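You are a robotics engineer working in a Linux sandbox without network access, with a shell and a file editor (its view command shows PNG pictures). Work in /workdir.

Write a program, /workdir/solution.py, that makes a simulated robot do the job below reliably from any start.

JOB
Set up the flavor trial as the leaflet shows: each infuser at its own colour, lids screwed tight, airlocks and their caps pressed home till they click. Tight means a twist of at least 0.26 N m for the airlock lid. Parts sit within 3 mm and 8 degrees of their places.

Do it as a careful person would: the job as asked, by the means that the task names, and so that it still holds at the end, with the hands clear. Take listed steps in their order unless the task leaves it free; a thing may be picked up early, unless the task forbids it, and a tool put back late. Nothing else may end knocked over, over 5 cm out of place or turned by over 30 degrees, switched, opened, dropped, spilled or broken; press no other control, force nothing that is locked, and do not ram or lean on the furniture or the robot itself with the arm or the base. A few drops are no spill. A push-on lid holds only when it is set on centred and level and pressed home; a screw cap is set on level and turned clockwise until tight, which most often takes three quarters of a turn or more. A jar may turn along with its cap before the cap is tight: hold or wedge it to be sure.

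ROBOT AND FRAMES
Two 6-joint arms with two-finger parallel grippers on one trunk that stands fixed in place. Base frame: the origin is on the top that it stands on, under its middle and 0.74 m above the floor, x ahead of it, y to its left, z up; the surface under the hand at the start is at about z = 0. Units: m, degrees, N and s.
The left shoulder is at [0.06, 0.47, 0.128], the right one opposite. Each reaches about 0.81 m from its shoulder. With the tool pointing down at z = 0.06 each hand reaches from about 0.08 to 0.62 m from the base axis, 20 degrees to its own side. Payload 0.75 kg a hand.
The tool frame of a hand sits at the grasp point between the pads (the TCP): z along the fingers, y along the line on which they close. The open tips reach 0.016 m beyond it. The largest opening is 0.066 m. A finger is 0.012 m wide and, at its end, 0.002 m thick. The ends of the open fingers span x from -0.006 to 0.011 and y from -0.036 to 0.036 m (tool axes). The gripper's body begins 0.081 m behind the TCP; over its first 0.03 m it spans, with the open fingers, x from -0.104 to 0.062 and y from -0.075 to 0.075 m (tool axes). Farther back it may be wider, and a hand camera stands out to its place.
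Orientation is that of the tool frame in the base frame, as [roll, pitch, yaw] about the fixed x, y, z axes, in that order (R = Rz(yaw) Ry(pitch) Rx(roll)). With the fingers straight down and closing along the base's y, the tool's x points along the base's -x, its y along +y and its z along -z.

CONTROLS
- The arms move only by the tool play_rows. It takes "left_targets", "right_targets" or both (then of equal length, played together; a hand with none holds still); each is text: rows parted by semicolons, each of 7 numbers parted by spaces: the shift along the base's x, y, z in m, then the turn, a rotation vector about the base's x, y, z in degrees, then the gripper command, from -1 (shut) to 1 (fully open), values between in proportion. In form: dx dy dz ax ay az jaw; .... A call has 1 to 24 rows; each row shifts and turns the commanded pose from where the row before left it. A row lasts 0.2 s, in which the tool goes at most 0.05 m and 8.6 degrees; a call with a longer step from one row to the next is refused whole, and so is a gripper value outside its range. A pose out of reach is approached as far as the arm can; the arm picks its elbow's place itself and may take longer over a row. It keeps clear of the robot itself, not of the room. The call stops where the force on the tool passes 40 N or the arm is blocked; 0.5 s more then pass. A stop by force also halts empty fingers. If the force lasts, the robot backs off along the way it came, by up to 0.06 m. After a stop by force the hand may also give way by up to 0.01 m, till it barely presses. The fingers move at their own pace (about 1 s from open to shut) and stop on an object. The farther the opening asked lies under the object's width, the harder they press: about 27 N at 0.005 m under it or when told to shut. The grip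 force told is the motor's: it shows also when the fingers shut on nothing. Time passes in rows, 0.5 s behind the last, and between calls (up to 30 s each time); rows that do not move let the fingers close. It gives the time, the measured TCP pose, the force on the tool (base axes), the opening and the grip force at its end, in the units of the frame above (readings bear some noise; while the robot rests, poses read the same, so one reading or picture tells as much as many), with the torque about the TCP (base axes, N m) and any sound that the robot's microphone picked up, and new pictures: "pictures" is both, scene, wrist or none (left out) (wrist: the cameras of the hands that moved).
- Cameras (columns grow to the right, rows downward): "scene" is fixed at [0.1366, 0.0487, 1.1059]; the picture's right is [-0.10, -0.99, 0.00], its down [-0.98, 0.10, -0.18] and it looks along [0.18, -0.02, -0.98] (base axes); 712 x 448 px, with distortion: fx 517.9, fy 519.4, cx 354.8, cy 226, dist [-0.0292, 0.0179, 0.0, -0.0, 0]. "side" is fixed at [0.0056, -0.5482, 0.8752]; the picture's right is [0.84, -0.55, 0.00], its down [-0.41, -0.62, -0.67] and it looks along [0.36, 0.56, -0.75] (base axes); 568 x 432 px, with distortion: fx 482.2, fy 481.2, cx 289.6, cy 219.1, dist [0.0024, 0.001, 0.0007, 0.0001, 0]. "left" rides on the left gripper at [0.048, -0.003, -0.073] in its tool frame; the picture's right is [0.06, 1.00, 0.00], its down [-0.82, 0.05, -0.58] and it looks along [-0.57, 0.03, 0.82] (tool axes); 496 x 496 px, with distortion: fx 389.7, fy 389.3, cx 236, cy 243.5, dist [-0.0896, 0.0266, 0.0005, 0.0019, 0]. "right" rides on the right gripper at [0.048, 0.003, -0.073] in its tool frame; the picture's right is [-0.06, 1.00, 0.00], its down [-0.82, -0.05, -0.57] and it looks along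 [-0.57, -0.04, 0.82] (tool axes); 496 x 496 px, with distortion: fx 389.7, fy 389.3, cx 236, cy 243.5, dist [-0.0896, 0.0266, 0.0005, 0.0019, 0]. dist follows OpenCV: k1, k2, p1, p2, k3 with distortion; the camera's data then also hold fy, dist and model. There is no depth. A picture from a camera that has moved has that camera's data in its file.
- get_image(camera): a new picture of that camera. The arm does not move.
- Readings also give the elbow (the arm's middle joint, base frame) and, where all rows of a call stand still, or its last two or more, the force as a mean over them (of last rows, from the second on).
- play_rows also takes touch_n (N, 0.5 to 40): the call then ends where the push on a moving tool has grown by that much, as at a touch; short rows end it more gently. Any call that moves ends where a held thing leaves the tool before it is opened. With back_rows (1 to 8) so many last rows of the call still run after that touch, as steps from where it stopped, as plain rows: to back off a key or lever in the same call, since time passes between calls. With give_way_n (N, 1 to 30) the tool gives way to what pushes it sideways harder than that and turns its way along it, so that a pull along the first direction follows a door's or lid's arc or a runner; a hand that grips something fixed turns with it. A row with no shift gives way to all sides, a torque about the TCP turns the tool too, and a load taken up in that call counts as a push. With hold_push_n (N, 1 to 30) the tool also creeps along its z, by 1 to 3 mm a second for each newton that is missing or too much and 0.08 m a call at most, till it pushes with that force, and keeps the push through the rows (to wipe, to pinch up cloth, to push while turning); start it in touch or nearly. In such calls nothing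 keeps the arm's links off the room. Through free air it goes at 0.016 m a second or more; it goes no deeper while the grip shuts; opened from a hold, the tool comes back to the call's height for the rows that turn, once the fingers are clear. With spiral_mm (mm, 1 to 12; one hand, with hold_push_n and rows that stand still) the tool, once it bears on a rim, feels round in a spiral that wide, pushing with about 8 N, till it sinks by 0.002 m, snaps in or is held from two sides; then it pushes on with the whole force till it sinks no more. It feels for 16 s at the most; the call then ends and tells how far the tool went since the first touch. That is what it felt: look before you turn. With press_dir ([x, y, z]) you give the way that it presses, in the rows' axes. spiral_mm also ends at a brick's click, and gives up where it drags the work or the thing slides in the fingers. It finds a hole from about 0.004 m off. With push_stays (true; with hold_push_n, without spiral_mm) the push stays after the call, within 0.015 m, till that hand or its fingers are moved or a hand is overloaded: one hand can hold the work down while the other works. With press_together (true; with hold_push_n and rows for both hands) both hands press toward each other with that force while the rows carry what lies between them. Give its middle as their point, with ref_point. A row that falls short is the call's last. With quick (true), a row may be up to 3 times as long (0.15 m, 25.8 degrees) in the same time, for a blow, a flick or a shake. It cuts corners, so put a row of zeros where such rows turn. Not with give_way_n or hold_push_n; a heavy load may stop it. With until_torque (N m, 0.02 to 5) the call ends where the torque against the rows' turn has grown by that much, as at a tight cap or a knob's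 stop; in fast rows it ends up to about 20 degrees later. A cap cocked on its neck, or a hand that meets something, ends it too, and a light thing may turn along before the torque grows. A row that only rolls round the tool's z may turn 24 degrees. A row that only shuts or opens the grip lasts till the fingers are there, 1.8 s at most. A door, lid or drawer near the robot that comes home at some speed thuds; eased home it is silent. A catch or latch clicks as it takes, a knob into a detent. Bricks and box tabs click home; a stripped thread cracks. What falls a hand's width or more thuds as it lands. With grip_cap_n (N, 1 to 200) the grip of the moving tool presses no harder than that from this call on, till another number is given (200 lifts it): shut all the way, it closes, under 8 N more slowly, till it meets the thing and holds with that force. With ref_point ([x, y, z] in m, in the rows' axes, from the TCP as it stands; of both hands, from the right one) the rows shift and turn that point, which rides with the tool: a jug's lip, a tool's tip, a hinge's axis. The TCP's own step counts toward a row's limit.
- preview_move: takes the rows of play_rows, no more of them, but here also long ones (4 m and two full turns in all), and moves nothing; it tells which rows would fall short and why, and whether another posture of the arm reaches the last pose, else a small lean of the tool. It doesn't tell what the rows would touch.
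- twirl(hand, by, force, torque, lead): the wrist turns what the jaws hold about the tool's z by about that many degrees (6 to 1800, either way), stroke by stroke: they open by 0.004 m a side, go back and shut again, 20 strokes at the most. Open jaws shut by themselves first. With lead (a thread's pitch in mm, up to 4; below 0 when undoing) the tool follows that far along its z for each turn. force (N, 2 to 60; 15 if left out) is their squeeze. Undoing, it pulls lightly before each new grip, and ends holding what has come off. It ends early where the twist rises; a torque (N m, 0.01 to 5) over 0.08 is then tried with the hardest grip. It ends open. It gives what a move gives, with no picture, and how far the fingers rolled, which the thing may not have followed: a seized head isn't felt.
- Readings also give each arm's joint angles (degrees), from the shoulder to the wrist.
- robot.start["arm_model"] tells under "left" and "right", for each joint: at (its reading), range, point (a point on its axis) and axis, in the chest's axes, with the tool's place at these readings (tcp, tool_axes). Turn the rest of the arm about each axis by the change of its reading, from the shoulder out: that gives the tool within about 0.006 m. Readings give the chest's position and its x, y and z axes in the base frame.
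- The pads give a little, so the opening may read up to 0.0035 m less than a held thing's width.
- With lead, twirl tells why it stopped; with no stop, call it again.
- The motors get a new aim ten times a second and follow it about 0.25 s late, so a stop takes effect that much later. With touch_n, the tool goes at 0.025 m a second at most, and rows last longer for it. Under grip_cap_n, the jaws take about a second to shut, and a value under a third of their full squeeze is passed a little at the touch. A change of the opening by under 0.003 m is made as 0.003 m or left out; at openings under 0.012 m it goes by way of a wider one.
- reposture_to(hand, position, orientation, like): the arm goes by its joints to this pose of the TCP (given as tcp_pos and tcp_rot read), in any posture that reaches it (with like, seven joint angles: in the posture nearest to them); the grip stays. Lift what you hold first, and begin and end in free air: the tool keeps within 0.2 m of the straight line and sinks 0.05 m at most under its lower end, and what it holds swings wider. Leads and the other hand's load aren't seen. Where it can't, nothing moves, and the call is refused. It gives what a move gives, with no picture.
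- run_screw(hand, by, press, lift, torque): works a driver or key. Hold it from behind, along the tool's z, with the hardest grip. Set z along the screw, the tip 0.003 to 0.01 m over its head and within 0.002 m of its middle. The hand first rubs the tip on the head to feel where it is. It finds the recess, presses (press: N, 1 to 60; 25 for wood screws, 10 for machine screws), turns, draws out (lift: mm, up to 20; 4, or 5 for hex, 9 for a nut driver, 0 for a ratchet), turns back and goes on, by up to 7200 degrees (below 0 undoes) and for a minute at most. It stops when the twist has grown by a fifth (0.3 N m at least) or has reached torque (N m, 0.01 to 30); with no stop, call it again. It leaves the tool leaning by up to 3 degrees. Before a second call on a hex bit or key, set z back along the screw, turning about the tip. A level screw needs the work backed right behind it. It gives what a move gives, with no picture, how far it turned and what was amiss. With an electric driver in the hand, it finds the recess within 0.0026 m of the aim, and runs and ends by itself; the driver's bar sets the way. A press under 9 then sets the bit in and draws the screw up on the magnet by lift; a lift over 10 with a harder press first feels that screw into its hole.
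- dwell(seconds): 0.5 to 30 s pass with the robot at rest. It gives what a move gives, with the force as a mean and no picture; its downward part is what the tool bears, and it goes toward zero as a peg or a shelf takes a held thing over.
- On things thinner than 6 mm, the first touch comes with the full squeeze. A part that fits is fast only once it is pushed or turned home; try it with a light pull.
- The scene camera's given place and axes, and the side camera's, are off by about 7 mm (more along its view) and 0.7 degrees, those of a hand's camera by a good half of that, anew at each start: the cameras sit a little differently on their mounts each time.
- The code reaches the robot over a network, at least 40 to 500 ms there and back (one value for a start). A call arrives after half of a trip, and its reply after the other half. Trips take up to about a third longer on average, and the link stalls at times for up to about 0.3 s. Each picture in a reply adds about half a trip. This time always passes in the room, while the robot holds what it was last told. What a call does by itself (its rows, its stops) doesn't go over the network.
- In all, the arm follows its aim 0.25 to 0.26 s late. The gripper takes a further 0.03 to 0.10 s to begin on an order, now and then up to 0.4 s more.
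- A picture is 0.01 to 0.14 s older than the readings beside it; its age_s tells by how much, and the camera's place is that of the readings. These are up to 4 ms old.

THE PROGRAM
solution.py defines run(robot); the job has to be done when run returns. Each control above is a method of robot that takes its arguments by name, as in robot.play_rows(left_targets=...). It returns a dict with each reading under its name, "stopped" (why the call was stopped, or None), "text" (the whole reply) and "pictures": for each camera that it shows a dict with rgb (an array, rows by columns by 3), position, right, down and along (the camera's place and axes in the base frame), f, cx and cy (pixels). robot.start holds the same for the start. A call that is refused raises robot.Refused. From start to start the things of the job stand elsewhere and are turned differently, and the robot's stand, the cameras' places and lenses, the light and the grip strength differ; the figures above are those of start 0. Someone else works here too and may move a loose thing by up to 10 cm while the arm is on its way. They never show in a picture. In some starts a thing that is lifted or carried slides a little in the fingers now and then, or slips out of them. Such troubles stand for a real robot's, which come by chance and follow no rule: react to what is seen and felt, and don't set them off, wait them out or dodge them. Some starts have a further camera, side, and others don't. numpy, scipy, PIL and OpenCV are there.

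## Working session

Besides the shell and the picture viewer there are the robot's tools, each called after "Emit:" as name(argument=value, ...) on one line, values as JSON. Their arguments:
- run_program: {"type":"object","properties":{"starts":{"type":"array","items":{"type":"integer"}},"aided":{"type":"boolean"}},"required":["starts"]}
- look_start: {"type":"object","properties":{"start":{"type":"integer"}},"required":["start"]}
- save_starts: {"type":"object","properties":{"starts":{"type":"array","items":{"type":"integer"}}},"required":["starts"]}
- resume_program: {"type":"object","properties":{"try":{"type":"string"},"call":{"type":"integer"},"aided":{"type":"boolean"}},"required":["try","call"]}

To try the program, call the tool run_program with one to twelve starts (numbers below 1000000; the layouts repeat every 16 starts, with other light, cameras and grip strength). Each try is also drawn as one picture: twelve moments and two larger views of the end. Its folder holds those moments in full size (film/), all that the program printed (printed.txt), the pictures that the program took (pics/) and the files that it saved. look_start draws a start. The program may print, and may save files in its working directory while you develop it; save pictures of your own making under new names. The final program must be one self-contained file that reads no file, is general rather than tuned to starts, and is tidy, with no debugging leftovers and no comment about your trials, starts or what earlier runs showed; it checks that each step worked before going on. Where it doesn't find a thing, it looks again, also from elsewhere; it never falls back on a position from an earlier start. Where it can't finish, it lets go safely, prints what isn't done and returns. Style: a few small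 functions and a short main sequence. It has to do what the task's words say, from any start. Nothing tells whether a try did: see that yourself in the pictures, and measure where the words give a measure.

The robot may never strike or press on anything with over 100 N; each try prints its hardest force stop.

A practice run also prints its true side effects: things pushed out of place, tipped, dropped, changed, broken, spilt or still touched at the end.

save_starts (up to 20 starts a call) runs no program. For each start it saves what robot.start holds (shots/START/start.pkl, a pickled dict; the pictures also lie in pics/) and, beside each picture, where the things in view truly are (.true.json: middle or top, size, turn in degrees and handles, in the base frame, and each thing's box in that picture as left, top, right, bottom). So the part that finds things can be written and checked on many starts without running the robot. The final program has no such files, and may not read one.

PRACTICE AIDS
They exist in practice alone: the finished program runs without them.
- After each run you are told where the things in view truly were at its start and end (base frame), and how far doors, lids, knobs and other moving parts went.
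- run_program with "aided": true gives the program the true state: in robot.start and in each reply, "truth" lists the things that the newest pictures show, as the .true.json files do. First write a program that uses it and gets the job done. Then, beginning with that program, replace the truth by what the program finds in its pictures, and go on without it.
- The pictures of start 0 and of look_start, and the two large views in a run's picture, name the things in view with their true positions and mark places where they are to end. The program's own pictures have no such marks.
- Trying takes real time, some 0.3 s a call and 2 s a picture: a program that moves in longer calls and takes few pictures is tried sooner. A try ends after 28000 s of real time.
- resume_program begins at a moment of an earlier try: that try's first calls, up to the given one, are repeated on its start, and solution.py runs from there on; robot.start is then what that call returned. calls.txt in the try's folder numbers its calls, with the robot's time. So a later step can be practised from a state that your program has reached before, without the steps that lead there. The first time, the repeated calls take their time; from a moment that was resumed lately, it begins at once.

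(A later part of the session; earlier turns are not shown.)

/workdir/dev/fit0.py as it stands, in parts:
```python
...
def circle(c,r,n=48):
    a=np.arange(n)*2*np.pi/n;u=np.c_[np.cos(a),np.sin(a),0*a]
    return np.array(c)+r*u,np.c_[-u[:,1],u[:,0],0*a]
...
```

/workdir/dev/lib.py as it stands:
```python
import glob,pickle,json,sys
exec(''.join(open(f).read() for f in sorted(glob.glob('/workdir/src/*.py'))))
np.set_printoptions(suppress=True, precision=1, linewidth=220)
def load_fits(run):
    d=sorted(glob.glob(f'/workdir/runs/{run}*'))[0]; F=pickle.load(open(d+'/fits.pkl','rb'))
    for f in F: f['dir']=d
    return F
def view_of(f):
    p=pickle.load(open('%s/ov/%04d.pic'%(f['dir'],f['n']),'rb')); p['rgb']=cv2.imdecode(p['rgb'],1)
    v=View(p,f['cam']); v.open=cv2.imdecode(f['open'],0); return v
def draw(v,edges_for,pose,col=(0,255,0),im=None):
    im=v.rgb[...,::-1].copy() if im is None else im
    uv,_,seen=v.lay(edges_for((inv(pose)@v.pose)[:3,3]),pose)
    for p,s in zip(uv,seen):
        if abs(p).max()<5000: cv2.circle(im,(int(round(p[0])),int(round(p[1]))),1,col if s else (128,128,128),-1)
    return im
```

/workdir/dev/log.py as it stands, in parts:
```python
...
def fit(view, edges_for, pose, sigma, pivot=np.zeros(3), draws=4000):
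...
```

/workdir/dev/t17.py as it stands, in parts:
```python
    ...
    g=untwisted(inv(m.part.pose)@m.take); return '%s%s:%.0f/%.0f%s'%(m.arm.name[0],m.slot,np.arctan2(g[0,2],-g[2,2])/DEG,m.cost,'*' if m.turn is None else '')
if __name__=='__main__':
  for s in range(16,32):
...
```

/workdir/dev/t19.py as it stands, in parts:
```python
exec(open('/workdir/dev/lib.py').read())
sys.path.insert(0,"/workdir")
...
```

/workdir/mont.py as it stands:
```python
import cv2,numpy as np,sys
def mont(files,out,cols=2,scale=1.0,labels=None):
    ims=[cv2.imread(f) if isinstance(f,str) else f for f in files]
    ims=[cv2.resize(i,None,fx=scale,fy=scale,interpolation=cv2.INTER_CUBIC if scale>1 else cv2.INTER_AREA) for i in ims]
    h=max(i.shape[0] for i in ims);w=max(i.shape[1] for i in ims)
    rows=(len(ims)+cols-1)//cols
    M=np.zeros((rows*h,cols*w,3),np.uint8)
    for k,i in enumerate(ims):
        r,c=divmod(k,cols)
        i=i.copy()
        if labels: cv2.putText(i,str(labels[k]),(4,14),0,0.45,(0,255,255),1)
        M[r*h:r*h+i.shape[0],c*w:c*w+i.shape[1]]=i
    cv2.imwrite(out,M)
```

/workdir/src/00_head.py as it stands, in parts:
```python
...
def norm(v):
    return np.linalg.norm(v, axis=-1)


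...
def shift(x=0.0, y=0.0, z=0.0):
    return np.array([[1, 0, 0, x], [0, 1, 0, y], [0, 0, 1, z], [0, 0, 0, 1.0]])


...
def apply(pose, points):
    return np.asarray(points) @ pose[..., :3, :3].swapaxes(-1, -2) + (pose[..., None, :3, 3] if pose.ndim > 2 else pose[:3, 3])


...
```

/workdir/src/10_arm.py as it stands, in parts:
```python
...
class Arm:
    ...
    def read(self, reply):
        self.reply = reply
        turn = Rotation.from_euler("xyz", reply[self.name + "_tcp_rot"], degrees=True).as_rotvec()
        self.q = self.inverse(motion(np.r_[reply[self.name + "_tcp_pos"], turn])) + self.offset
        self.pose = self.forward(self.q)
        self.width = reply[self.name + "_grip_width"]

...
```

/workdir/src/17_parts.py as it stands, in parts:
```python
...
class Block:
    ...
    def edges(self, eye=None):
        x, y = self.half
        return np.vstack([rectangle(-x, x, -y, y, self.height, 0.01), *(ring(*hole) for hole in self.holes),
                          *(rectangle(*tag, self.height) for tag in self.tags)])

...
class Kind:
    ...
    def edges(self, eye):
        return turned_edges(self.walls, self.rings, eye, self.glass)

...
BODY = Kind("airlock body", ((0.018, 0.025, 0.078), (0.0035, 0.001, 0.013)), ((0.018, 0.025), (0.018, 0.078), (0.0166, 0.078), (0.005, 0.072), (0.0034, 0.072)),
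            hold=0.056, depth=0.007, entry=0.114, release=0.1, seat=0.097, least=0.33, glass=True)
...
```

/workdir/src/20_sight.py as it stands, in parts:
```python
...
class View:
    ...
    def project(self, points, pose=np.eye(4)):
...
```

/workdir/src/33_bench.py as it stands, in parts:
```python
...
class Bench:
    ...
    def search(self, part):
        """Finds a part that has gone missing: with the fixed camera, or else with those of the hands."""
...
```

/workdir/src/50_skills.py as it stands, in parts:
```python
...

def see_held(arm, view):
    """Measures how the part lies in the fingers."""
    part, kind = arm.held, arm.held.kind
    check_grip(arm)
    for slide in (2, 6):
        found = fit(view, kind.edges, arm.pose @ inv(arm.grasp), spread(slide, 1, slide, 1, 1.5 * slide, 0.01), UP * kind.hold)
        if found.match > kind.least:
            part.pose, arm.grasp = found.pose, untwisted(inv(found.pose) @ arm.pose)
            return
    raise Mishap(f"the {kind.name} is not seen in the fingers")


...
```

Emit:
run_program(starts=[32,33,34,35,36,39,40,43], aided=true)

```text
start 32: the program ran to its end; ended at 305 s after 152 calls; force stops 0; side effects: none; picture: runs/036_start32/film.png
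truly, at the start (base frame, m): jar holder middle [0.33, 0.04, 0.017], turned -90.0 degrees; trial jar middle [0.13, 0.026, 0.048], turned -160.0 degrees; ginger infuser middle [0.456, 0.291, 0.024], turned 6.0 degrees; airlock bell middle [0.479, -0.149, 0.019], turned 88.0 degrees; trial jar middle [0.384, 0.421, 0.048], turned -169.0 degrees; berry infuser middle [0.279, 0.444, 0.024], turned 23.0 degrees; airlock bell middle [0.524, -0.013, 0.019], turned 76.0 degrees; trial jar middle [0.489, 0.406, 0.048], turned -41.0 degrees; mint infuser middle [0.343, 0.323, 0.024], turned -74.0 degrees; airlock bell middle [0.092, -0.085, 0.019], turned 157.0 degrees; stick thermometer middle [0.455, -0.05, 0.067], turned -90.0 degrees; airlock lid middle [0.232, -0.248, 0.011], turned 132.0 degrees; airlock body middle [0.407, 0.162, 0.018], turned -157.0 degrees; airlock cap middle [0.235, 0.197, 0.006], turned 169.0 degrees; airlock lid middle [0.337, -0.193, 0.011], turned -29.0 degrees; airlock body middle [0.484, 0.2, 0.018], turned 142.0 degrees
truly, at the end (base frame, m): jar holder middle [0.33, 0.04, 0.017], turned -90.0 degrees; trial jar middle [0.13, 0.026, 0.048], turned -160.0 degrees; ginger infuser middle [0.456, 0.291, 0.024], turned 6.0 degrees; airlock bell middle [0.479, -0.149, 0.019], turned 88.0 degrees; trial jar middle [0.384, 0.421, 0.048], turned -169.0 degrees; berry infuser middle [0.279, 0.444, 0.024], turned 23.0 degrees; airlock bell middle [0.524, -0.013, 0.019], turned 76.0 degrees; trial jar middle [0.489, 0.406, 0.048], turned -41.0 degrees; mint infuser middle [0.343, 0.323, 0.024], turned -74.0 degrees; airlock bell middle [0.092, -0.085, 0.019], turned 157.0 degrees; stick thermometer middle [0.455, -0.05, 0.067], turned -90.0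 degrees; airlock lid middle [0.232, -0.248, 0.011], turned 132.0 degrees; airlock body middle [0.407, 0.162, 0.018], turned -157.0 degrees; airlock cap middle [0.235, 0.197, 0.006], turned 169.0 degrees; airlock lid middle [0.337, -0.193, 0.011], turned -29.0 degrees; airlock body middle [0.484, 0.2, 0.018], turned 142.0 degrees
Trying again: the airlock body is not where it was
Trying again: the airlock body is not where it was
Trying again: the airlock body is not where it was
Trying again: the airlock body is not where it was
Trying again: the airlock body is not where it was
Trying again: the airlock body is not where it was
Trying again: the airlock body is not where it was
Trying again: the airlock body is not where it was
Trying again: the airlock body is not where it was

start 33: the program ran to its end; ended at 271 s after 136 calls; force stops 0; side effects: none; picture: runs/036_start33/film.png
truly, at the start (base frame, m): jar holder middle [0.315, -0.015, 0.017], turned -86.0 degrees; trial jar middle [0.149, 0.249, 0.048], turned -17.0 degrees; ginger infuser middle [0.465, 0.281, 0.024], turned -133.0 degrees; airlock bell middle [0.337, -0.379, 0.019], turned -133.0 degrees; trial jar middle [0.285, 0.253, 0.048], turned 98.0 degrees; berry infuser middle [0.188, 0.359, 0.024], turned -174.0 degrees; airlock bell middle [0.279, -0.304, 0.019], turned -22.0 degrees; trial jar middle [0.384, 0.24, 0.048], turned -78.0 degrees; mint infuser middle [0.286, 0.352, 0.024], turned -90.0 degrees; airlock bell middle [0.45, -0.264, 0.019], turned -107.0 degrees; stick thermometer middle [0.405, -0.1, 0.067], turned -90.0 degrees; airlock lid middle [0.178, -0.232, 0.011], turned 15.0 degrees; airlock body middle [0.476, 0.148, 0.018], turned -61.0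 degrees; airlock cap middle [0.112, 0.1, 0.006], turned 139.0 degrees; airlock lid middle [0.305, -0.238, 0.011], turned -90.0 degrees; airlock body middle [0.488, -0.069, 0.018], turned -17.0 degrees
truly, at the end (base frame, m): jar holder middle [0.315, -0.015, 0.017], turned -86.0 degrees; trial jar middle [0.149, 0.249, 0.048], turned -17.0 degrees; ginger infuser middle [0.465, 0.281, 0.024], turned -133.0 degrees; airlock bell middle [0.337, -0.379, 0.019], turned -133.0 degrees; trial jar middle [0.285, 0.253, 0.048], turned 98.0 degrees; berry infuser middle [0.188, 0.359, 0.024], turned -174.0 degrees; airlock bell middle [0.279, -0.304, 0.019], turned -22.0 degrees; trial jar middle [0.384, 0.24, 0.048], turned -78.0 degrees; mint infuser middle [0.286, 0.352, 0.024], turned -90.0 degrees; airlock bell middle [0.45, -0.264, 0.019], turned -107.0 degrees; stick thermometer middle [0.405, -0.1, 0.067], turned -90.0 degrees; airlock lid middle [0.178, -0.232, 0.011], turned 15.0 degrees; airlock body middle [0.476, 0.148, 0.018], turned -61.0 degrees; airlock cap middle [0.112, 0.1, 0.006], turned 139.0 degrees; airlock lid middle [0.305, -0.238, 0.011], turned -90.0 degrees; airlock body middle [0.488, -0.069, 0.018], turned -17.0 degrees
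Trying again: the airlock body is not where it was
Trying again: the airlock body is not where it was
Trying again: the airlock body is not where it was
Trying again: the airlock body is not where it was
Trying again: the airlock body is not where it was
Trying again: the airlock body is not where it was
Trying again: the airlock body is not where it was
Trying again: the airlock body is not where it was
Not done: lid, lid, lid, airlock cap, airlock cap, airlock cap, infuser, infuser, infuser, airlock body, airlock body, airlock body, airlock bell, airlock bell, airlock bell, jar, jar, jar, thermometer

start 34: the program ran to its end; ended at 257 s after 130 calls; force stops 0; side effects: none; picture: runs/036_start34/film.png
truly, at the start (base frame, m): jar holder middle [0.33, -0.01, 0.017], turned -90.0 degrees; trial jar middle [0.139, 0.095, 0.048], turned 88.0 degrees; ginger infuser middle [0.517, 0.303, 0.024], turned 111.0 degrees; airlock bell middle [0.404, -0.053, 0.019], turned 117.0 degrees; trial jar middle [0.172, 0.298, 0.048], turned 62.0 degrees; berry infuser middle [0.369, 0.28, 0.024], turned -164.0 degrees; airlock bell middle [0.544, -0.291, 0.019], turned -175.0 degrees; trial jar middle [0.458, 0.216, 0.048], turned 141.0 degrees; mint infuser middle [0.38, 0.382, 0.024], turned 104.0 degrees; airlock bell middle [0.271, -0.35, 0.019], turned -154.0 degrees; stick thermometer middle [0.455, -0.1, 0.067], turned -90.0 degrees; airlock lid middle [0.22, -0.245, 0.011], turned -75.0 degrees; airlock body middle [0.487, -0.188, 0.018], turned 87.0 degrees; airlock cap middle [0.231, -0.014, 0.006], turned -95.0 degrees; airlock lid middle [0.355, -0.231, 0.011], turned -71.0 degrees; airlock body middle [0.275, 0.28, 0.018], turned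 93.0 degrees
truly, at the end (base frame, m): jar holder middle [0.33, -0.01, 0.017], turned -90.0 degrees; trial jar middle [0.139, 0.095, 0.048], turned 88.0 degrees; ginger infuser middle [0.517, 0.303, 0.024], turned 111.0 degrees; airlock bell middle [0.404, -0.053, 0.019], turned 117.0 degrees; trial jar middle [0.172, 0.298, 0.048], turned 62.0 degrees; berry infuser middle [0.369, 0.28, 0.024], turned -164.0 degrees; airlock bell middle [0.544, -0.291, 0.019], turned -175.0 degrees; trial jar middle [0.458, 0.216, 0.048], turned 141.0 degrees; mint infuser middle [0.38, 0.382, 0.024], turned 104.0 degrees; airlock bell middle [0.271, -0.35, 0.019], turned -154.0 degrees; stick thermometer middle [0.455, -0.1, 0.067], turned -90.0 degrees; airlock lid middle [0.22, -0.245, 0.011], turned -75.0 degrees; airlock body middle [0.487, -0.188, 0.018], turned 87.0 degrees; airlock cap middle [0.231, -0.014, 0.006], turned -95.0 degrees; airlock lid middle [0.355, -0.231, 0.011], turned -71.0 degrees; airlock body middle [0.275, 0.28, 0.018], turned 93.0 degrees
Trying again: the airlock body is not where it was
Trying again: the airlock body is not where it was
Trying again: the airlock body is not where it was
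Trying again: the airlock body is not where it was
Trying again: the airlock body is not where it was
Trying again: the airlock body is not where it was
Trying again: the airlock body is not where it was
Trying again: the airlock body is not where it was
Not done: lid, lid, lid, airlock cap, airlock cap, airlock cap, infuser, infuser, infuser, airlock body, airlock body, airlock body, airlock bell, airlock bell, airlock bell, jar, jar, jar, thermometer

start 35: the program ran to its end; ended at 244 s after 123 calls; force stops 0; side effects: none; picture: runs/036_start35/film.png
truly, at the start (base frame, m): jar holder middle [0.277, 0.012, 0.017], turned 89.0 degrees; trial jar middle [0.188, 0.253, 0.048], turned -95.0 degrees; ginger infuser middle [0.391, 0.359, 0.024], turned -97.0 degrees; airlock bell middle [0.202, -0.12, 0.019], turned -112.0 degrees; trial jar middle [0.567, 0.199, 0.048], turned 136.0 degrees; berry infuser middle [0.202, 0.359, 0.024], turned 80.0 degrees; airlock bell middle [0.384, -0.335, 0.019], turned -156.0 degrees; trial jar middle [0.387, 0.192, 0.048], turned 56.0 degrees; mint infuser middle [0.293, 0.265, 0.024], turned -116.0 degrees; airlock bell middle [0.503, -0.072, 0.019], turned -129.0 degrees; stick thermometer middle [0.388, -0.083, 0.067], turned -101.0 degrees; airlock lid middle [0.178, -0.302, 0.011], turned 70.0 degrees; airlock body middle [0.477, 0.243, 0.018], turned -176.0 degrees; airlock cap middle [0.124, 0.043, 0.006], turned -60.0 degrees; airlock lid middle [0.285, -0.235, 0.011], turned -41.0 degrees; airlock body middle [0.137, 0.146, 0.018], turned 102.0 degrees
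truly, at the end (base frame, m): jar holder middle [0.277, 0.012, 0.017], turned 89.0 degrees; trial jar middle [0.188, 0.253, 0.048], turned -95.0 degrees; ginger infuser middle [0.391, 0.359, 0.024], turned -97.0 degrees; airlock bell middle [0.202, -0.12, 0.019], turned -112.0 degrees; trial jar middle [0.567, 0.199, 0.048], turned 136.0 degrees; berry infuser middle [0.202, 0.359, 0.024], turned 80.0 degrees; airlock bell middle [0.384, -0.335, 0.019], turned -156.0 degrees; trial jar middle [0.387, 0.192, 0.048], turned 56.0 degrees; mint infuser middle [0.293, 0.265, 0.024], turned -116.0 degrees; airlock bell middle [0.503, -0.072, 0.019], turned -129.0 degrees; stick thermometer middle [0.388, -0.083, 0.067], turned -101.0 degrees; airlock lid middle [0.178, -0.302, 0.011], turned 70.0 degrees; airlock body middle [0.477, 0.243, 0.018], turned -176.0 degrees; airlock cap middle [0.124, 0.043, 0.006], turned -60.0 degrees; airlock lid middle [0.285, -0.235, 0.011], turned -41.0 degrees; airlock body middle [0.137, 0.146, 0.018], turned 102.0 degrees
Trying again: the airlock body is not where it was
Trying again: the airlock body is not where it was
Trying again: the airlock body is not where it was
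Trying again: the airlock body is not where it was
Trying again: the airlock body is not where it was
Trying again: the airlock body is not where it was
Trying again: the airlock body is not where it was
Trying again: the airlock body is not where it was
Not done: lid, lid, lid, airlock cap, airlock cap, airlock cap, infuser, infuser, infuser, airlock body, airlock body, airlock body, airlock bell, airlock bell, airlock bell, jar, jar, jar, thermometer

start 36: the program ran to its end; ended at 277 s after 125 calls; force stops 0; side effects: none; picture: runs/036_start36/film.png
truly, at the start (base frame, m): jar holder middle [0.361, 0.053, 0.017], turned -85.0 degrees; trial jar middle [0.124, -0.035, 0.048], turned 73.0 degrees; ginger infuser middle [0.538, 0.287, 0.024], turned 89.0 degrees; airlock bell middle [0.209, -0.098, 0.019], turned -151.0 degrees; trial jar middle [0.299, 0.294, 0.048], turned 162.0 degrees; berry infuser middle [0.196, 0.317, 0.024], turned -60.0 degrees; airlock bell middle [0.125, -0.253, 0.019], turned -154.0 degrees; trial jar middle [0.127, 0.122, 0.048], turned 58.0 degrees; mint infuser middle [0.414, 0.287, 0.024], turned 7.0 degrees; airlock bell middle [0.172, -0.164, 0.019], turned 46.0 degrees; stick thermometer middle [0.455, -0.05, 0.067], turned -90.0 degrees; airlock lid middle [0.267, -0.17, 0.011], turned -94.0 degrees; airlock body middle [0.267, 0.414, 0.018], turned -79.0 degrees; airlock cap middle [0.219, 0.128, 0.006], turned 114.0 degrees; airlock lid middle [0.356, -0.209, 0.011], turned -103.0 degrees; airlock body middle [0.534, -0.072, 0.018], turned 155.0 degrees
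truly, at the end (base frame, m): jar holder middle [0.361, 0.053, 0.017], turned -85.0 degrees; trial jar middle [0.124, -0.035, 0.048], turned 73.0 degrees; ginger infuser middle [0.538, 0.287, 0.024], turned 89.0 degrees; airlock bell middle [0.209, -0.098, 0.019], turned -151.0 degrees; trial jar middle [0.299, 0.294, 0.048], turned 162.0 degrees; berry infuser middle [0.196, 0.317, 0.024], turned -60.0 degrees; airlock bell middle [0.125, -0.253, 0.019], turned -154.0 degrees; trial jar middle [0.127, 0.122, 0.048], turned 58.0 degrees; mint infuser middle [0.414, 0.287, 0.024], turned 7.0 degrees; airlock bell middle [0.172, -0.164, 0.019], turned 46.0 degrees; stick thermometer middle [0.455, -0.05, 0.067], turned -90.0 degrees; airlock lid middle [0.267, -0.17, 0.011], turned -94.0 degrees; airlock body middle [0.267, 0.414, 0.018], turned -79.0 degrees; airlock cap middle [0.219, 0.128, 0.006], turned 114.0 degrees; airlock lid middle [0.356, -0.209, 0.011], turned -103.0 degrees; airlock body middle [0.534, -0.072, 0.018], turned 155.0 degrees
Trying again: the airlock body is not where it was
Trying again: the airlock body is not where it was
Trying again: the airlock body is not where it was
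Trying again: the airlock body is not where it was
Trying again: the airlock body is not where it was
Trying again: the airlock body is not where it was
Trying again: the airlock body is not where it was
Trying again: the airlock body is not where it was
Not done: lid, lid, lid, airlock cap, airlock cap, airlock cap, infuser, infuser, infuser, airlock body, airlock body, airlock body, airlock bell, airlock bell, airlock bell, jar, jar, jar, thermometer

start 39: the program ran to its end; ended at 271 s after 129 calls; force stops 0; side effects: none; picture: runs/036_start39/film.png
truly, at the start (base frame, m): jar holder middle [0.335, 0.007, 0.017], turned -90.0 degrees; trial jar middle [0.076, 0.213, 0.048], turned -156.0 degrees; ginger infuser middle [0.483, 0.378, 0.024], turned 29.0 degrees; airlock bell middle [0.465, -0.34, 0.019], turned -33.0 degrees; trial jar middle [0.227, 0.419, 0.048], turned 15.0 degrees; berry infuser middle [0.138, 0.306, 0.024], turned -101.0 degrees; airlock bell middle [0.412, -0.284, 0.019], turned -67.0 degrees; trial jar middle [0.48, 0.156, 0.048], turned -66.0 degrees; mint infuser middle [0.268, 0.33, 0.024], turned 93.0 degrees; airlock bell middle [0.154, -0.116, 0.019], turned -102.0 degrees; stick thermometer middle [0.473, -0.107, 0.067], turned -89.0 degrees; airlock lid middle [0.204, -0.222, 0.011], turned -111.0 degrees; airlock body middle [0.418, -0.029, 0.026], turned 25.0 degrees; airlock cap middle [0.238, 0.262, 0.006], turned 163.0 degrees; airlock lid middle [0.34, -0.24, 0.011], turned 48.0 degrees; airlock body middle [0.368, 0.278, 0.018], turned -144.0 degrees
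truly, at the end (base frame, m): jar holder middle [0.335, 0.007, 0.017], turned -90.0 degrees; trial jar middle [0.076, 0.213, 0.048], turned -156.0 degrees; ginger infuser middle [0.483, 0.378, 0.024], turned 29.0 degrees; airlock bell middle [0.465, -0.34, 0.019], turned -33.0 degrees; trial jar middle [0.227, 0.419, 0.048], turned 15.0 degrees; berry infuser middle [0.138, 0.306, 0.024], turned -101.0 degrees; airlock bell middle [0.412, -0.284, 0.019], turned -67.0 degrees; trial jar middle [0.48, 0.156, 0.048], turned -66.0 degrees; mint infuser middle [0.268, 0.33, 0.024], turned 93.0 degrees; airlock bell middle [0.154, -0.116, 0.019], turned -102.0 degrees; stick thermometer middle [0.473, -0.107, 0.067], turned -89.0 degrees; airlock lid middle [0.204, -0.222, 0.011], turned -111.0 degrees; airlock body middle [0.418, -0.029, 0.026], turned 25.0 degrees; airlock cap middle [0.238, 0.262, 0.006], turned 163.0 degrees; airlock lid middle [0.34, -0.24, 0.011], turned 48.0 degrees; airlock body middle [0.368, 0.278, 0.018], turned -144.0 degrees
Trying again: the airlock body is not where it was
Trying again: the airlock body is not where it was
Trying again: the airlock body is not where it was
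Trying again: the airlock body is not where it was
Trying again: the airlock body is not where it was
Trying again: the airlock body is not where it was
Trying again: the airlock body is not where it was
Trying again: the airlock body is not where it was
Not done: lid, lid, lid, airlock cap, airlock cap, airlock cap, infuser, infuser, infuser, airlock body, airlock body, airlock body, airlock bell, airlock bell, airlock bell, jar, jar, jar, thermometer

start 40: the program ran to its end; ended at 268 s after 141 calls; force stops 0; side effects: none; picture: runs/036_start40/film.png
truly, at the start (base frame, m): jar holder middle [0.32, 0.016, 0.017], turned -91.0 degrees; trial jar middle [0.36, 0.405, 0.048], turned -80.0 degrees; ginger infuser middle [0.504, 0.379, 0.024], turned -116.0 degrees; airlock bell middle [0.115, -0.104, 0.019], turned 174.0 degrees; trial jar middle [0.596, 0.24, 0.048], turned -110.0 degrees; berry infuser middle [0.269, 0.269, 0.024], turned 80.0 degrees; airlock bell middle [0.465, -0.158, 0.019], turned 108.0 degrees; trial jar middle [0.113, 0.28, 0.048], turned -108.0 degrees; mint infuser middle [0.391, 0.295, 0.024], turned 65.0 degrees; airlock bell middle [0.518, 0.095, 0.019], turned 99.0 degrees; stick thermometer middle [0.45, -0.062, 0.067], turned -77.0 degrees; airlock lid middle [0.201, -0.196, 0.011], turned -3.0 degrees; airlock body middle [0.511, 0.162, 0.018], turned 24.0 degrees; airlock cap middle [0.1, 0.064, 0.006], turned 164.0 degrees; airlock lid middle [0.286, -0.258, 0.011], turned -90.0 degrees; airlock body middle [0.48, 0.221, 0.018], turned 66.0 degrees
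truly, at the end (base frame, m): jar holder middle [0.32, 0.016, 0.017], turned -91.0 degrees; trial jar middle [0.36, 0.405, 0.048], turned -80.0 degrees; ginger infuser middle [0.504, 0.379, 0.024], turned -116.0 degrees; airlock bell middle [0.115, -0.104, 0.019], turned 174.0 degrees; trial jar middle [0.596, 0.24, 0.048], turned -110.0 degrees; berry infuser middle [0.269, 0.269, 0.024], turned 80.0 degrees; airlock bell middle [0.465, -0.158, 0.019], turned 108.0 degrees; trial jar middle [0.113, 0.28, 0.048], turned -108.0 degrees; mint infuser middle [0.391, 0.295, 0.024], turned 65.0 degrees; airlock bell middle [0.518, 0.095, 0.019], turned 99.0 degrees; stick thermometer middle [0.45, -0.062, 0.067], turned -77.0 degrees; airlock lid middle [0.201, -0.196, 0.011], turned -3.0 degrees; airlock body middle [0.511, 0.162, 0.018], turned 24.0 degrees; airlock cap middle [0.1, 0.064, 0.006], turned 164.0 degrees; airlock lid middle [0.286, -0.258, 0.011], turned -90.0 degrees; airlock body middle [0.48, 0.221, 0.018], turned 66.0 degrees
Trying again: the airlock body is not where it was
Trying again: the airlock body is not where it was
Trying again: the airlock body is not where it was
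Trying again: the airlock body is not where it was
Trying again: the airlock body is not where it was
Trying again: the airlock body is not where it was
Trying again: the airlock body is not where it was
Trying again: the airlock body is not where it was
Trying again: the airlock body is not where it was

start 43: the program ran to its end; ended at 330 s after 156 calls; force stops 0; side effects: none; picture: runs/036_start43/film.png
truly, at the start (base frame, m): jar holder middle [0.28, -0.01, 0.017], turned -90.0 degrees; trial jar middle [0.189, -0.09, 0.048], turned -112.0 degrees; ginger infuser middle [0.523, 0.257, 0.024], turned -47.0 degrees; airlock bell middle [0.178, -0.182, 0.019], turned -142.0 degrees; trial jar middle [0.37, 0.31, 0.048], turned -4.0 degrees; berry infuser middle [0.139, 0.33, 0.024], turned 22.0 degrees; airlock bell middle [0.355, -0.137, 0.019], turned 59.0 degrees; trial jar middle [0.385, 0.194, 0.048], turned -32.0 degrees; mint infuser middle [0.294, 0.24, 0.024], turned -154.0 degrees; airlock bell middle [0.469, -0.085, 0.019], turned -45.0 degrees; stick thermometer middle [0.405, -0.1, 0.067], turned -90.0 degrees; airlock lid middle [0.075, -0.164, 0.011], turned 87.0 degrees; airlock body middle [0.362, 0.031, 0.018], turned 162.0 degrees; airlock cap middle [0.136, 0.121, 0.006], turned -71.0 degrees; airlock lid middle [0.17, -0.262, 0.011], turned 118.0 degrees; airlock body middle [0.464, 0.109, 0.018], turned -151.0 degrees
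truly, at the end (base frame, m): jar holder middle [0.28, -0.01, 0.017], turned -90.0 degrees; trial jar middle [0.189, -0.09, 0.048], turned -112.0 degrees; ginger infuser middle [0.523, 0.257, 0.024], turned -47.0 degrees; airlock bell middle [0.178, -0.182, 0.019], turned -142.0 degrees; trial jar middle [0.37, 0.31, 0.048], turned -4.0 degrees; berry infuser middle [0.139, 0.33, 0.024], turned 22.0 degrees; airlock bell middle [0.355, -0.137, 0.019], turned 59.0 degrees; trial jar middle [0.385, 0.194, 0.048], turned -32.0 degrees; mint infuser middle [0.294, 0.24, 0.024], turned -154.0 degrees; airlock bell middle [0.469, -0.085, 0.019], turned -45.0 degrees; stick thermometer middle [0.405, -0.1, 0.067], turned -90.0 degrees; airlock lid middle [0.075, -0.164, 0.011], turned 87.0 degrees; airlock body middle [0.362, 0.031, 0.018], turned 162.0 degrees; airlock cap middle [0.136, 0.121, 0.006], turned -71.0 degrees; airlock lid middle [0.17, -0.262, 0.011], turned 118.0 degrees; airlock body middle [0.464, 0.109, 0.018], turned -151.0 degrees
Trying again: the airlock body is not where it was
Trying again: the airlock body is not where it was
Trying again: the airlock body is not where it was
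Trying again: the airlock body is not where it was
Trying again: the airlock body is not where it was
Trying again: the airlock body is not where it was
Trying again: the airlock body is not where it was
Trying again: the airlock body is not where it was
Not done: lid, lid, lid, airlock cap, airlock cap, airlock cap, infuser, infuser, infuser, airlock body, airlock body, airlock body, airlock bell, airlock bell, airlock bell, jar, jar, jar, thermometer
```

```bash
cd /workdir && grep -n "inspect\|examine\|MISHAP\|END" runs/036_start33/dev.txt | head -12; grep -v "calibrate" runs/036_start33/dev.txt | sed -n 1,22p; cat > /tmp/m.py <<'EOF'
import sys,glob,cv2,re
sys.path.insert(0,'/workdir')
from mont import mont
ims=[];lab=[]
for d in sorted(glob.glob('/workdir/runs/036*'))[:6]:
    n=int(re.search(r'\[(\d+)\] !!! MISHAP',open(d+'/dev.txt').read()).group(1)); ims.append(cv2.imread('%s/ov/%04d.jpg'%(d,n))); lab.append(d[-2:]+' %d'%n)
mont(ims,'/workdir/v/a.png',cols=3,scale=1,labels=lab)
EOF
python3 /tmp/m.py
```

```text
29:[63]   fit examine body 0.34/1.00 moved [ 0.5  0.1 -1. ] tilt 90.6
38:[66]   fit examine body 0.38/1.00 moved [ 0.5  0.2 -1.4] tilt 88.4 | err [-0.9 -0.1 -3.7] tilt 90
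47:[72]   fit examine body 0.29/1.00 moved [ 0.3 -0.3 -1.2] tilt 89.3 | err [-1.3  1.2 -3. ] tilt 90
48:[72] !!! MISHAP the airlock body is not where it was
56:[81]   fit examine body 0.30/1.00 moved [ 0.2 -0.2 -1. ] tilt 89.1 | err [-1.5  1.  -3.3] tilt 90
57:[81] !!! MISHAP the airlock body is not where it was
65:[90]   fit examine body 0.21/1.00 moved [ 0.3 -0.2 -0.6] tilt 91.7 | err [-26.6  -0.   -1.9] tilt 90
66:[90] !!! MISHAP the airlock body is not where it was
74:[99]   fit examine body 0.29/1.00 moved [ 0.3 -0.2 -1. ] tilt 89.5 | err [-1.2  1.  -3. ] tilt 90
75:[99] !!! MISHAP the airlock body is not where it was
83:[108]   fit examine body 0.21/1.00 moved [ 0.3 -0.5 -0.8] tilt 55.1 | err [ 22.3 -14.8   4.3] tilt 90
84:[108] !!! MISHAP the airlock body is not where it was
[6]   fit survey holder 0.59/1.00 moved [-1.  -0.8  0. ] tilt 0.0 | err [ -8.  -13.8   0. ] tilt 0
[6]   fit survey rack 0.34/1.00 moved [-1.4  0.6  0. ] tilt 0.0
[56]   fit survey rack 0.34/1.00 moved [-1.4 -1.1  0. ] tilt 0.0
[60]   fit refine rack 0.74/1.00 moved [-4.4  0.9 -0.1] tilt 0.0
[60]   fit find_thermometer thermometer 0.56/1.00 moved [ 0.7 -0.4  0.3] tilt 0.5 | err [-2.1 -0.1 -0.9] tilt 0
[60]   fit find_thermometer thermometer 0.04/1.00 moved [-0.  -4.5 -1. ] tilt 0.8
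[63]   fit <genexpr> body 0.33/1.00 moved [ 2.9  3.9 -2.3] tilt 90.7
[63]   fit <genexpr> body 0.14/1.00 moved [ 3.7  5.4 -2.8] tilt 56.1
[63]   fit <genexpr> body 0.16/1.00 moved [-5.6 -8.8 -3.7] tilt 114.4
[63]   fit <genexpr> body 0.06/1.00 moved [ 16.5 -10.    0.7] tilt 93.0
[63]   fit <genexpr> body 0.12/1.00 moved [  3.6 -10.5  -7. ] tilt 53.3
[63]   fit <genexpr> body 0.13/1.00 moved [-7.7 -6.2  1.7] tilt 123.9
[63]   fit examine body 0.34/1.00 moved [ 0.5  0.1 -1. ] tilt 90.6
[63]   fit refine lid 0.74/0.63 moved [3.9 1.6 0.8] tilt 0.0 | err [-1.1 -0.4  0.8] tilt 0
[63]   fit refine bell 0.75/1.00 moved [4.5 1.5 0.4] tilt 0.1 | err [-0.5 -0.5  0.2] tilt 0
[66]   fit <genexpr> body 0.37/1.00 moved [-1.4  2.6 -2.4] tilt 88.7 | err [-1.4 -0.4 -2.4] tilt 90
[66]   fit <genexpr> body 0.22/1.00 moved [-8.3 -2.4  2.3] tilt 60.2 | err [-8.3 -5.4  8.9] tilt 90
[66]   fit <genexpr> body 0.21/1.00 moved [-6.8  0.1 -2.3] tilt 128.0 | err [-6.8 -2.9 14.8] tilt 90
[66]   fit <genexpr> body 0.13/1.00 moved [ 6.1 -9.5  0.3] tilt 92.8 | err [  6.1 -12.5   0.3] tilt 90
[66]   fit <genexpr> body 0.08/1.00 moved [15.9 -7.1  3.7] tilt 54.5 | err [ 15.9 -10.1  10.4] tilt 90
[66]   fit <genexpr> body 0.15/1.00 moved [10.2 -3.1 -1.3] tilt 117.3 | err [10.2 -6.1 15.8] tilt 90
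[66]   fit examine body 0.38/1.00 moved [ 0.5  0.2 -1.4] tilt 88.4 | err [-0.9 -0.1 -3.7] tilt 90
```

View /workdir/v/a.png

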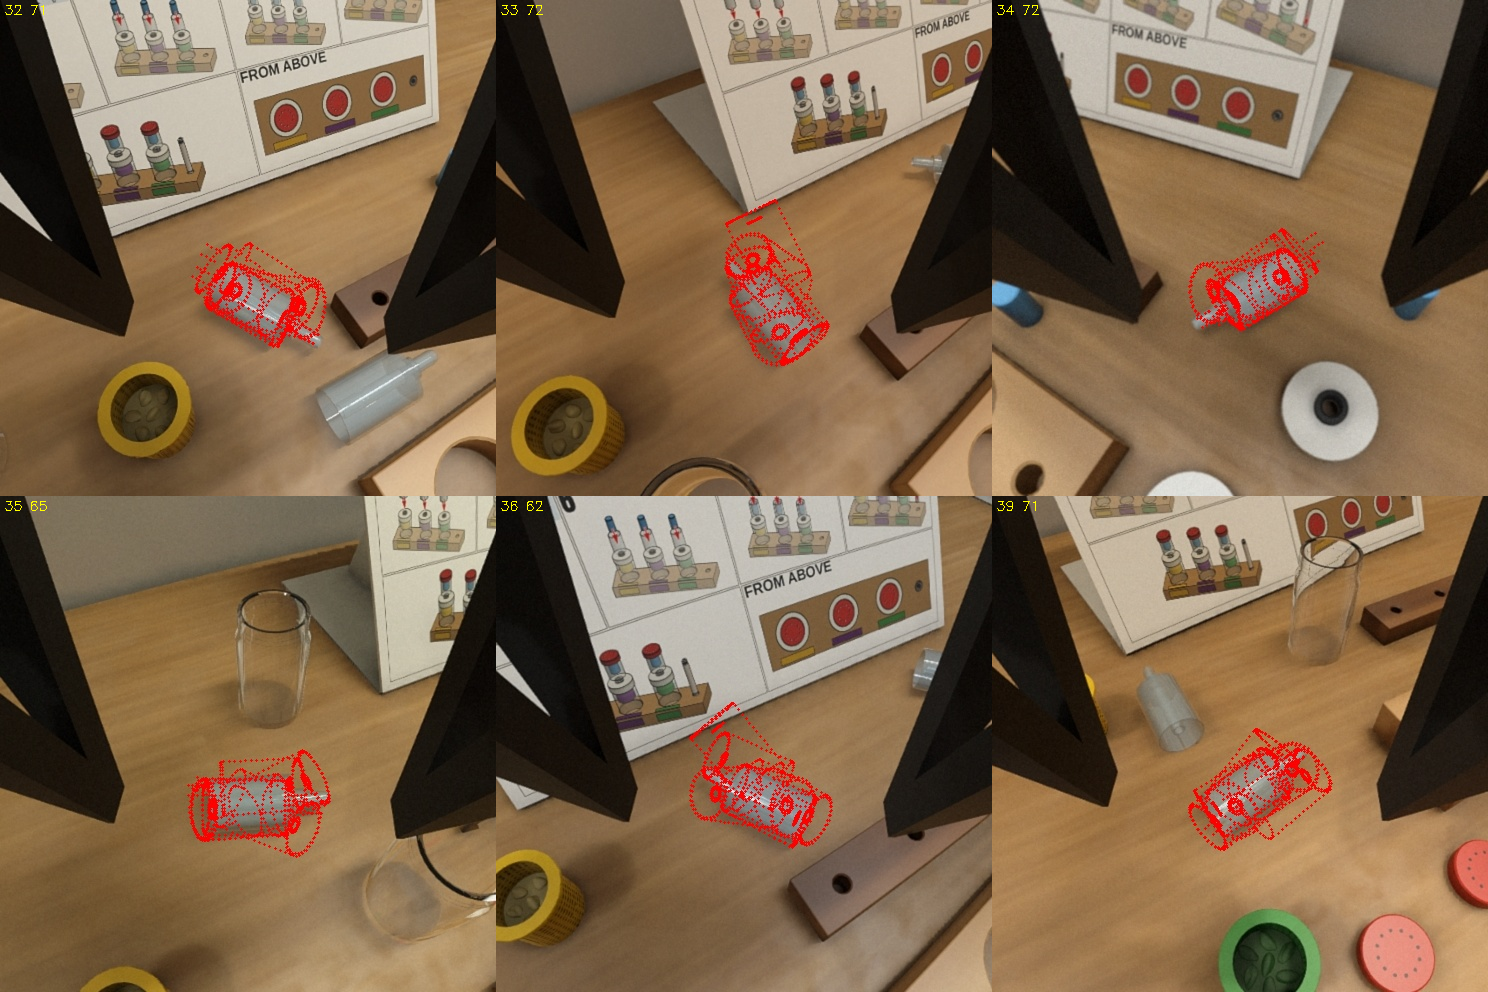

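```bash
cd /workdir && cat > dev/t22.py <<'EOF'
exec(open('/workdir/dev/lib.py').read()); sys.path.insert(0,'/workdir')
from mont import mont
S=[]
for d in sorted(glob.glob('/workdir/runs/036*')):
    seen=[]
    for f in load_fits(d.split('/')[-1]):
        if f['kind']=='airlock body' and f['who']=='examine':
            c=apply(f['pose'],[0,0,.039])
            if all(norm(c-x)>.035 for x in seen): seen.append(c); S.append(f)
pickle.dump(S,open('/workdir/dev/bodies.pkl','wb'))
ims=[];lab=[]
for f in S:
    v=view_of(f); uv=v.project([[0,0,.039]],f['pose'])[0].astype(int); k=3
    im=cv2.resize(v.rgb[...,::-1],None,fx=k,fy=k,interpolation=cv2.INTER_CUBIC)
    e=BODY.edges((inv(f['pose'])@v.pose)[:3,3])
    for p in v.project(e[:,:3],f['pose']): cv2.circle(im,tuple(((p+.5)*k).astype(int).tolist()),1,(0,0,255),-1)
    im=np.pad(im,((300,300),(300,300),(0,0))); x,y=uv*k+300
    ims.append(im[y-185:y+185,x-185:x+185][::-1,::-1].copy()); lab.append('%s %d %.2f'%(f['dir'][-2:],f['n'],f['match']))
print(len(S)); mont(ims[:16],'/workdir/v/a.png',cols=4,scale=1,labels=lab[:16])
EOF
python3 dev/t22.py
```

```text
29
```

View /workdir/v/a.png

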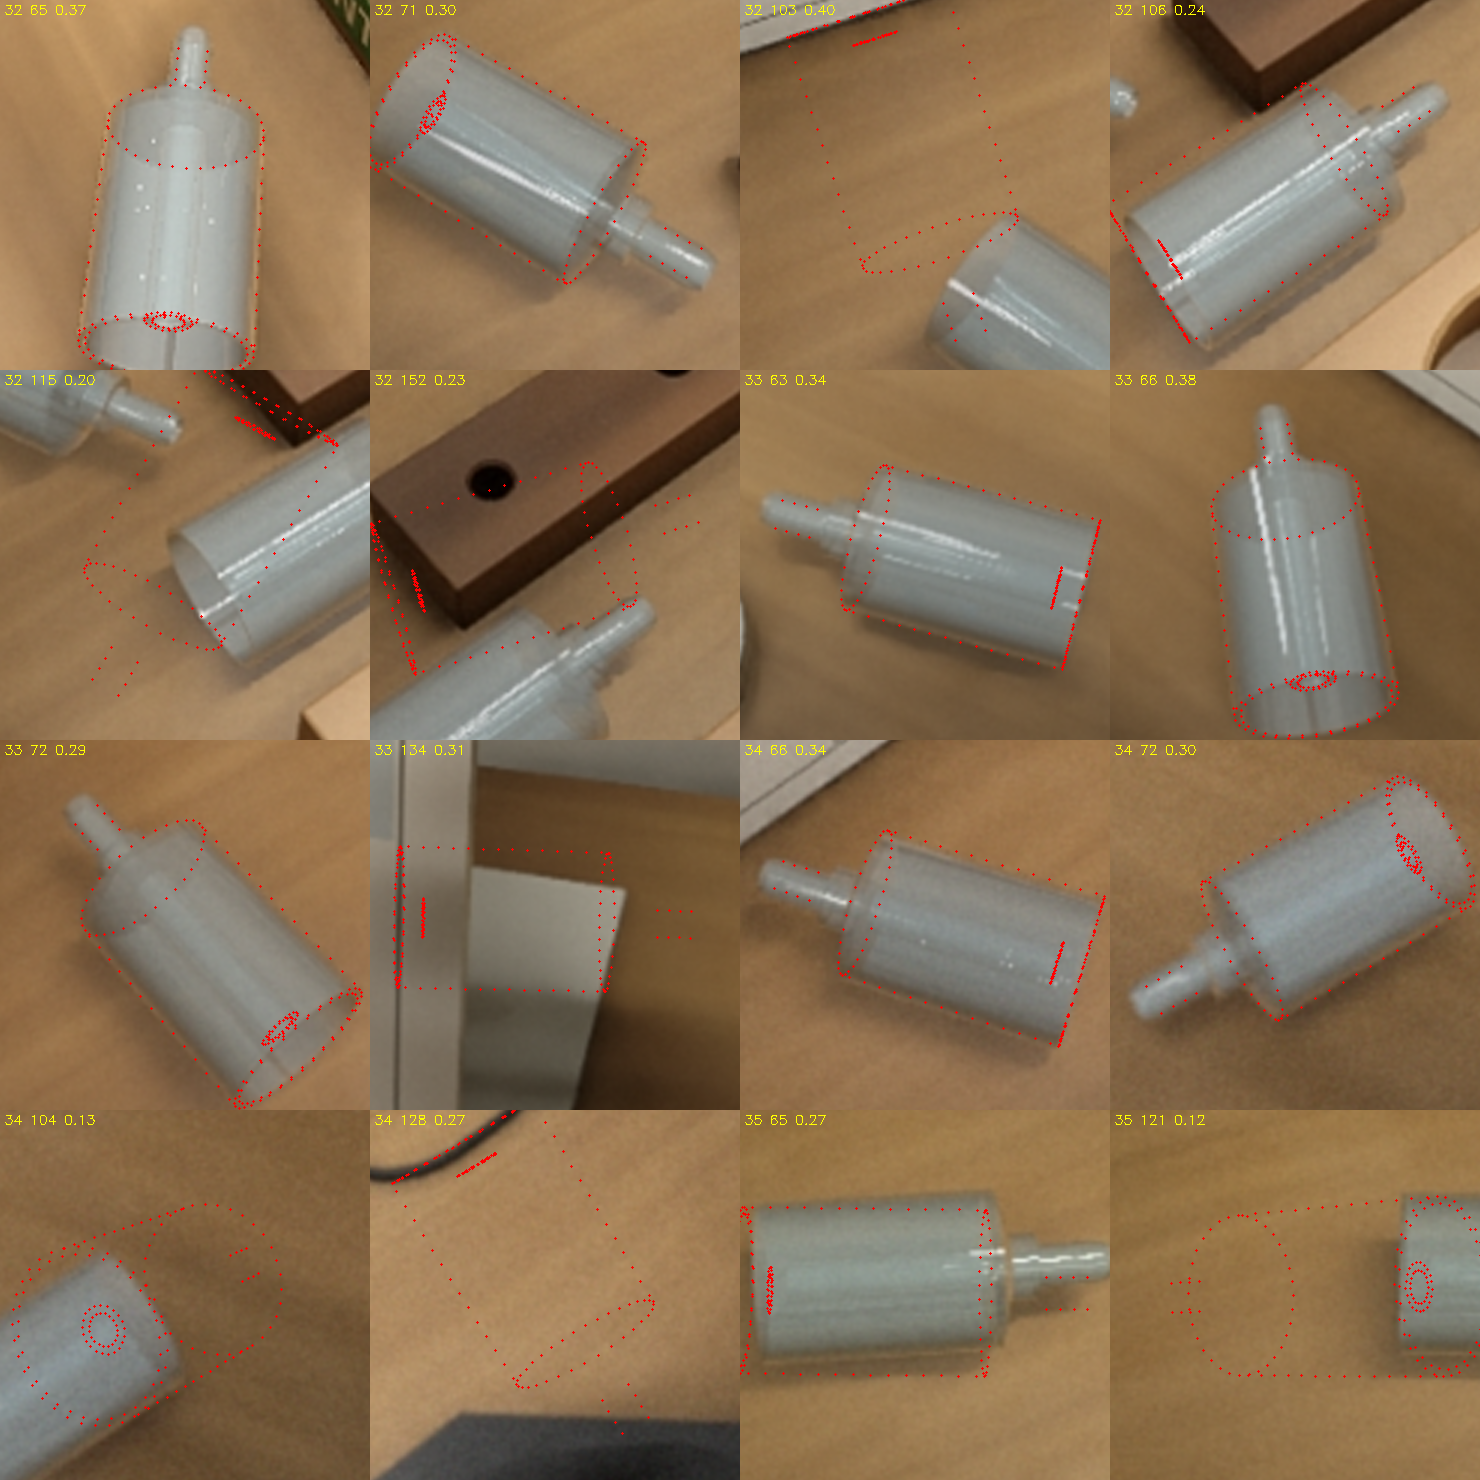

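```bash
cd /workdir && cat > dev/t23.py <<'EOF'
exec(open('/workdir/dev/lib.py').read()); sys.path.insert(0,'/workdir')
from mont import mont
FAR=[];NEAR=[];HELD=[]
for d in sorted(glob.glob('/workdir/runs/036*')):
    F=[f for f in load_fits(d.split('/')[-1]) if f['kind']=='airlock body']; ns=sorted({f['n'] for f in F})[:3]; seen=[]
    for n in ns:
        f=[f for f in F if f['n']==n][0]; c=apply(f['prior'],[0,0,.039])
        if all(norm(c-x)>.02 for x in seen): seen.append(c); FAR.append(f)
for r in ('032','033','034'):
    for f in load_fits(r):
        if f['kind']=='airlock body' and f['who'] in('examine',) and f['truth'] and norm(apply(f['pose'],[0,0,.039])-f['truth']['centre'])<.012: NEAR.append(f)
        if f['kind']=='airlock body' and f['who']=='see_held': HELD.append(f)
M=dict(cur=BODY,
 op=replace(BODY,glass=False,walls=((.0168,.025,.078),(.0038,.001,.016)),rings=((.0168,.078),(.0168,.025),(.0033,0))),
 op2=replace(BODY,glass=False,walls=((.0172,.0245,.078),(.0052,.016,.022),(.0038,.001,.016)),rings=((.0172,.078),(.0172,.0245),(.0033,0))),
 gl=replace(BODY,glass=True,walls=((.0168,.025,.078),(.0038,.001,.016)),rings=((.0168,.078),(.0168,.025))),
 op18=replace(BODY,glass=False,walls=((.018,.025,.078),(.0038,.001,.016)),rings=((.018,.078),(.018,.025),(.0033,0))))
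if __name__=='__main__':
  print(len(FAR),len(NEAR),len(HELD))
  for name,K in M.items():
    for nm,S in (('far',FAR),('near',NEAR[::2]),('held',HELD)):
        ms=[];es=[];fs=[]
        for f in S:
            v=view_of(f); r=fit(v,K.edges,f['prior'],f['sigma'],f['pivot']); ms.append(r.match)
            t=f['truth']; c=apply(r.pose,[0,0,.039])
            if t and norm(c-t['centre'])<.025: es.append((c-t['centre'])*1000)
            if nm!='held':
                for dx,dy in ((.06,0),(0,-.06)):
                    r=fit(v,K.edges,shift(dx,dy)@f['prior'],f['sigma'],f['pivot'],1500)
                    if r.seen>.4: fs.append(r.match)
        print(name,nm,'match',np.sort(ms).round(2).tolist()[:5],'med %.2f'%np.median(ms),'false',np.sort(fs).round(2).tolist()[-4:],'err mean',np.mean(es,0) if es else '','sd',np.std(es,0) if es else '',flush=True)
EOF
python3 dev/t23.py
```

```text
20 5 5
cur far match [0.09, 0.13, 0.13, 0.18, 0.19] med 0.27 false [0.21, 0.21, 0.26, 0.29] err mean [-1.1  2.4 -1.6] sd [8.  7.1 2.5]
cur near match [0.43, 0.45, 0.47] med 0.45 false [0.14, 0.17, 0.17, 0.18] err mean [-0.6  2.6  1.7] sd [0.6 0.5 0.3]
cur held match [0.46, 0.46, 0.5, 0.5, 0.62] med 0.50 false [] err mean [-3.4  1.6 -0. ] sd [0. 0. 0.]
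op far match [0.19, 0.33, 0.33, 0.33, 0.38] med 0.41 false [0.19, 0.21, 0.28, 0.37] err mean [ 0.2  1.6 -1. ] sd [8.4 6.8 2.6]
op near match [0.47, 0.57, 0.6] med 0.57 false [0.27, 0.31, 0.32, 0.34] err mean [0.4 4.  3.9] sd [0.2 0.3 0.7]
op held match [0.62, 0.67, 0.68, 0.69, 0.7] med 0.68 false [] err mean [-4.5 -0.3  4.1] sd [0. 0. 0.]
op2 far match [0.14, 0.3, 0.31, 0.32, 0.33] med 0.41 false [0.19, 0.21, 0.3, 0.34] err mean [-0.4  1.5 -1.3] sd [8.2 6.8 2.3]
op2 near match [0.57, 0.58, 0.61] med 0.58 false [0.29, 0.32, 0.33, 0.33] err mean [0.5 3.8 3.4] sd [1.2 1.4 0.7]
op2 held match [0.65, 0.66, 0.7, 0.71, 0.71] med 0.70 false [] err mean [-4.1  0.4  2.7] sd [0. 0. 0.]
gl far match [0.15, 0.3, 0.33, 0.33, 0.34] med 0.38 false [0.2, 0.24, 0.25, 0.25] err mean [ 0.2  1.3 -1.5] sd [8.7 6.7 2.1]
gl near match [0.38, 0.43, 0.44] med 0.43 false [0.26, 0.26, 0.27, 0.35] err mean [0.4 3.9 2.8] sd [0.8 2.  1.8]
gl held match [0.47, 0.51, 0.53, 0.56, 0.58] med 0.53 false [] err mean [-4.5 -0.3  4.1] sd [0. 0. 0.]
op18 far match [0.17, 0.27, 0.29, 0.3, 0.3] med 0.39 false [0.21, 0.24, 0.24, 0.28] err mean [-1.6  2.  -1.3] sd [7.8 7.2 2.3]
op18 near match [0.55, 0.58, 0.59] med 0.58 false [0.31, 0.32, 0.33, 0.36] err mean [-1.4  1.2  0.7] sd [0.2 1.5 0.7]
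op18 held match [0.56, 0.6, 0.64, 0.69, 0.69] med 0.64 false [] err mean [-3.4  1.6  0.1] sd [0. 0. 0.]
```

```bash
cd /workdir && cat > dev/t24.py <<'EOF'
exec(open('/workdir/dev/t23.py').read().split("if __name__")[0])
K=M[sys.argv[1]]; ims=[];lab=[]
for f in FAR:
    v=view_of(f); r=fit(v,K.edges,f['prior'],f['sigma'],f['pivot']); uv=v.project([[0,0,.039]],f['prior'])[0].astype(int); k=2
    im=cv2.resize(v.rgb[...,::-1],None,fx=k,fy=k,interpolation=cv2.INTER_CUBIC)
    for P,col in ((f['prior'],(255,0,0)),(r.pose,(0,0,255))):
        e=K.edges((inv(P)@v.pose)[:3,3])
        for p in v.project(e[:,:3],P): cv2.circle(im,tuple(((p+.5)*k).astype(int).tolist()),1,col,-1)
    im=np.pad(im,((300,300),(300,300),(0,0))); x,y=uv*k+300; t=f['truth']; c=apply(r.pose,[0,0,.039])
    ims.append(im[y-150:y+150,x-150:x+150][::-1,::-1].copy()); lab.append('%s %d %.2f %s'%(f['dir'][-2:],f['n'],r.match,((c-t['centre'])*1000).round() if t and norm(c-t['centre'])<.025 else ''))
mont(ims,'/workdir/v/a.png',cols=5,scale=1,labels=lab)
EOF
python3 dev/t24.py op2
```

```text
(no output)
```

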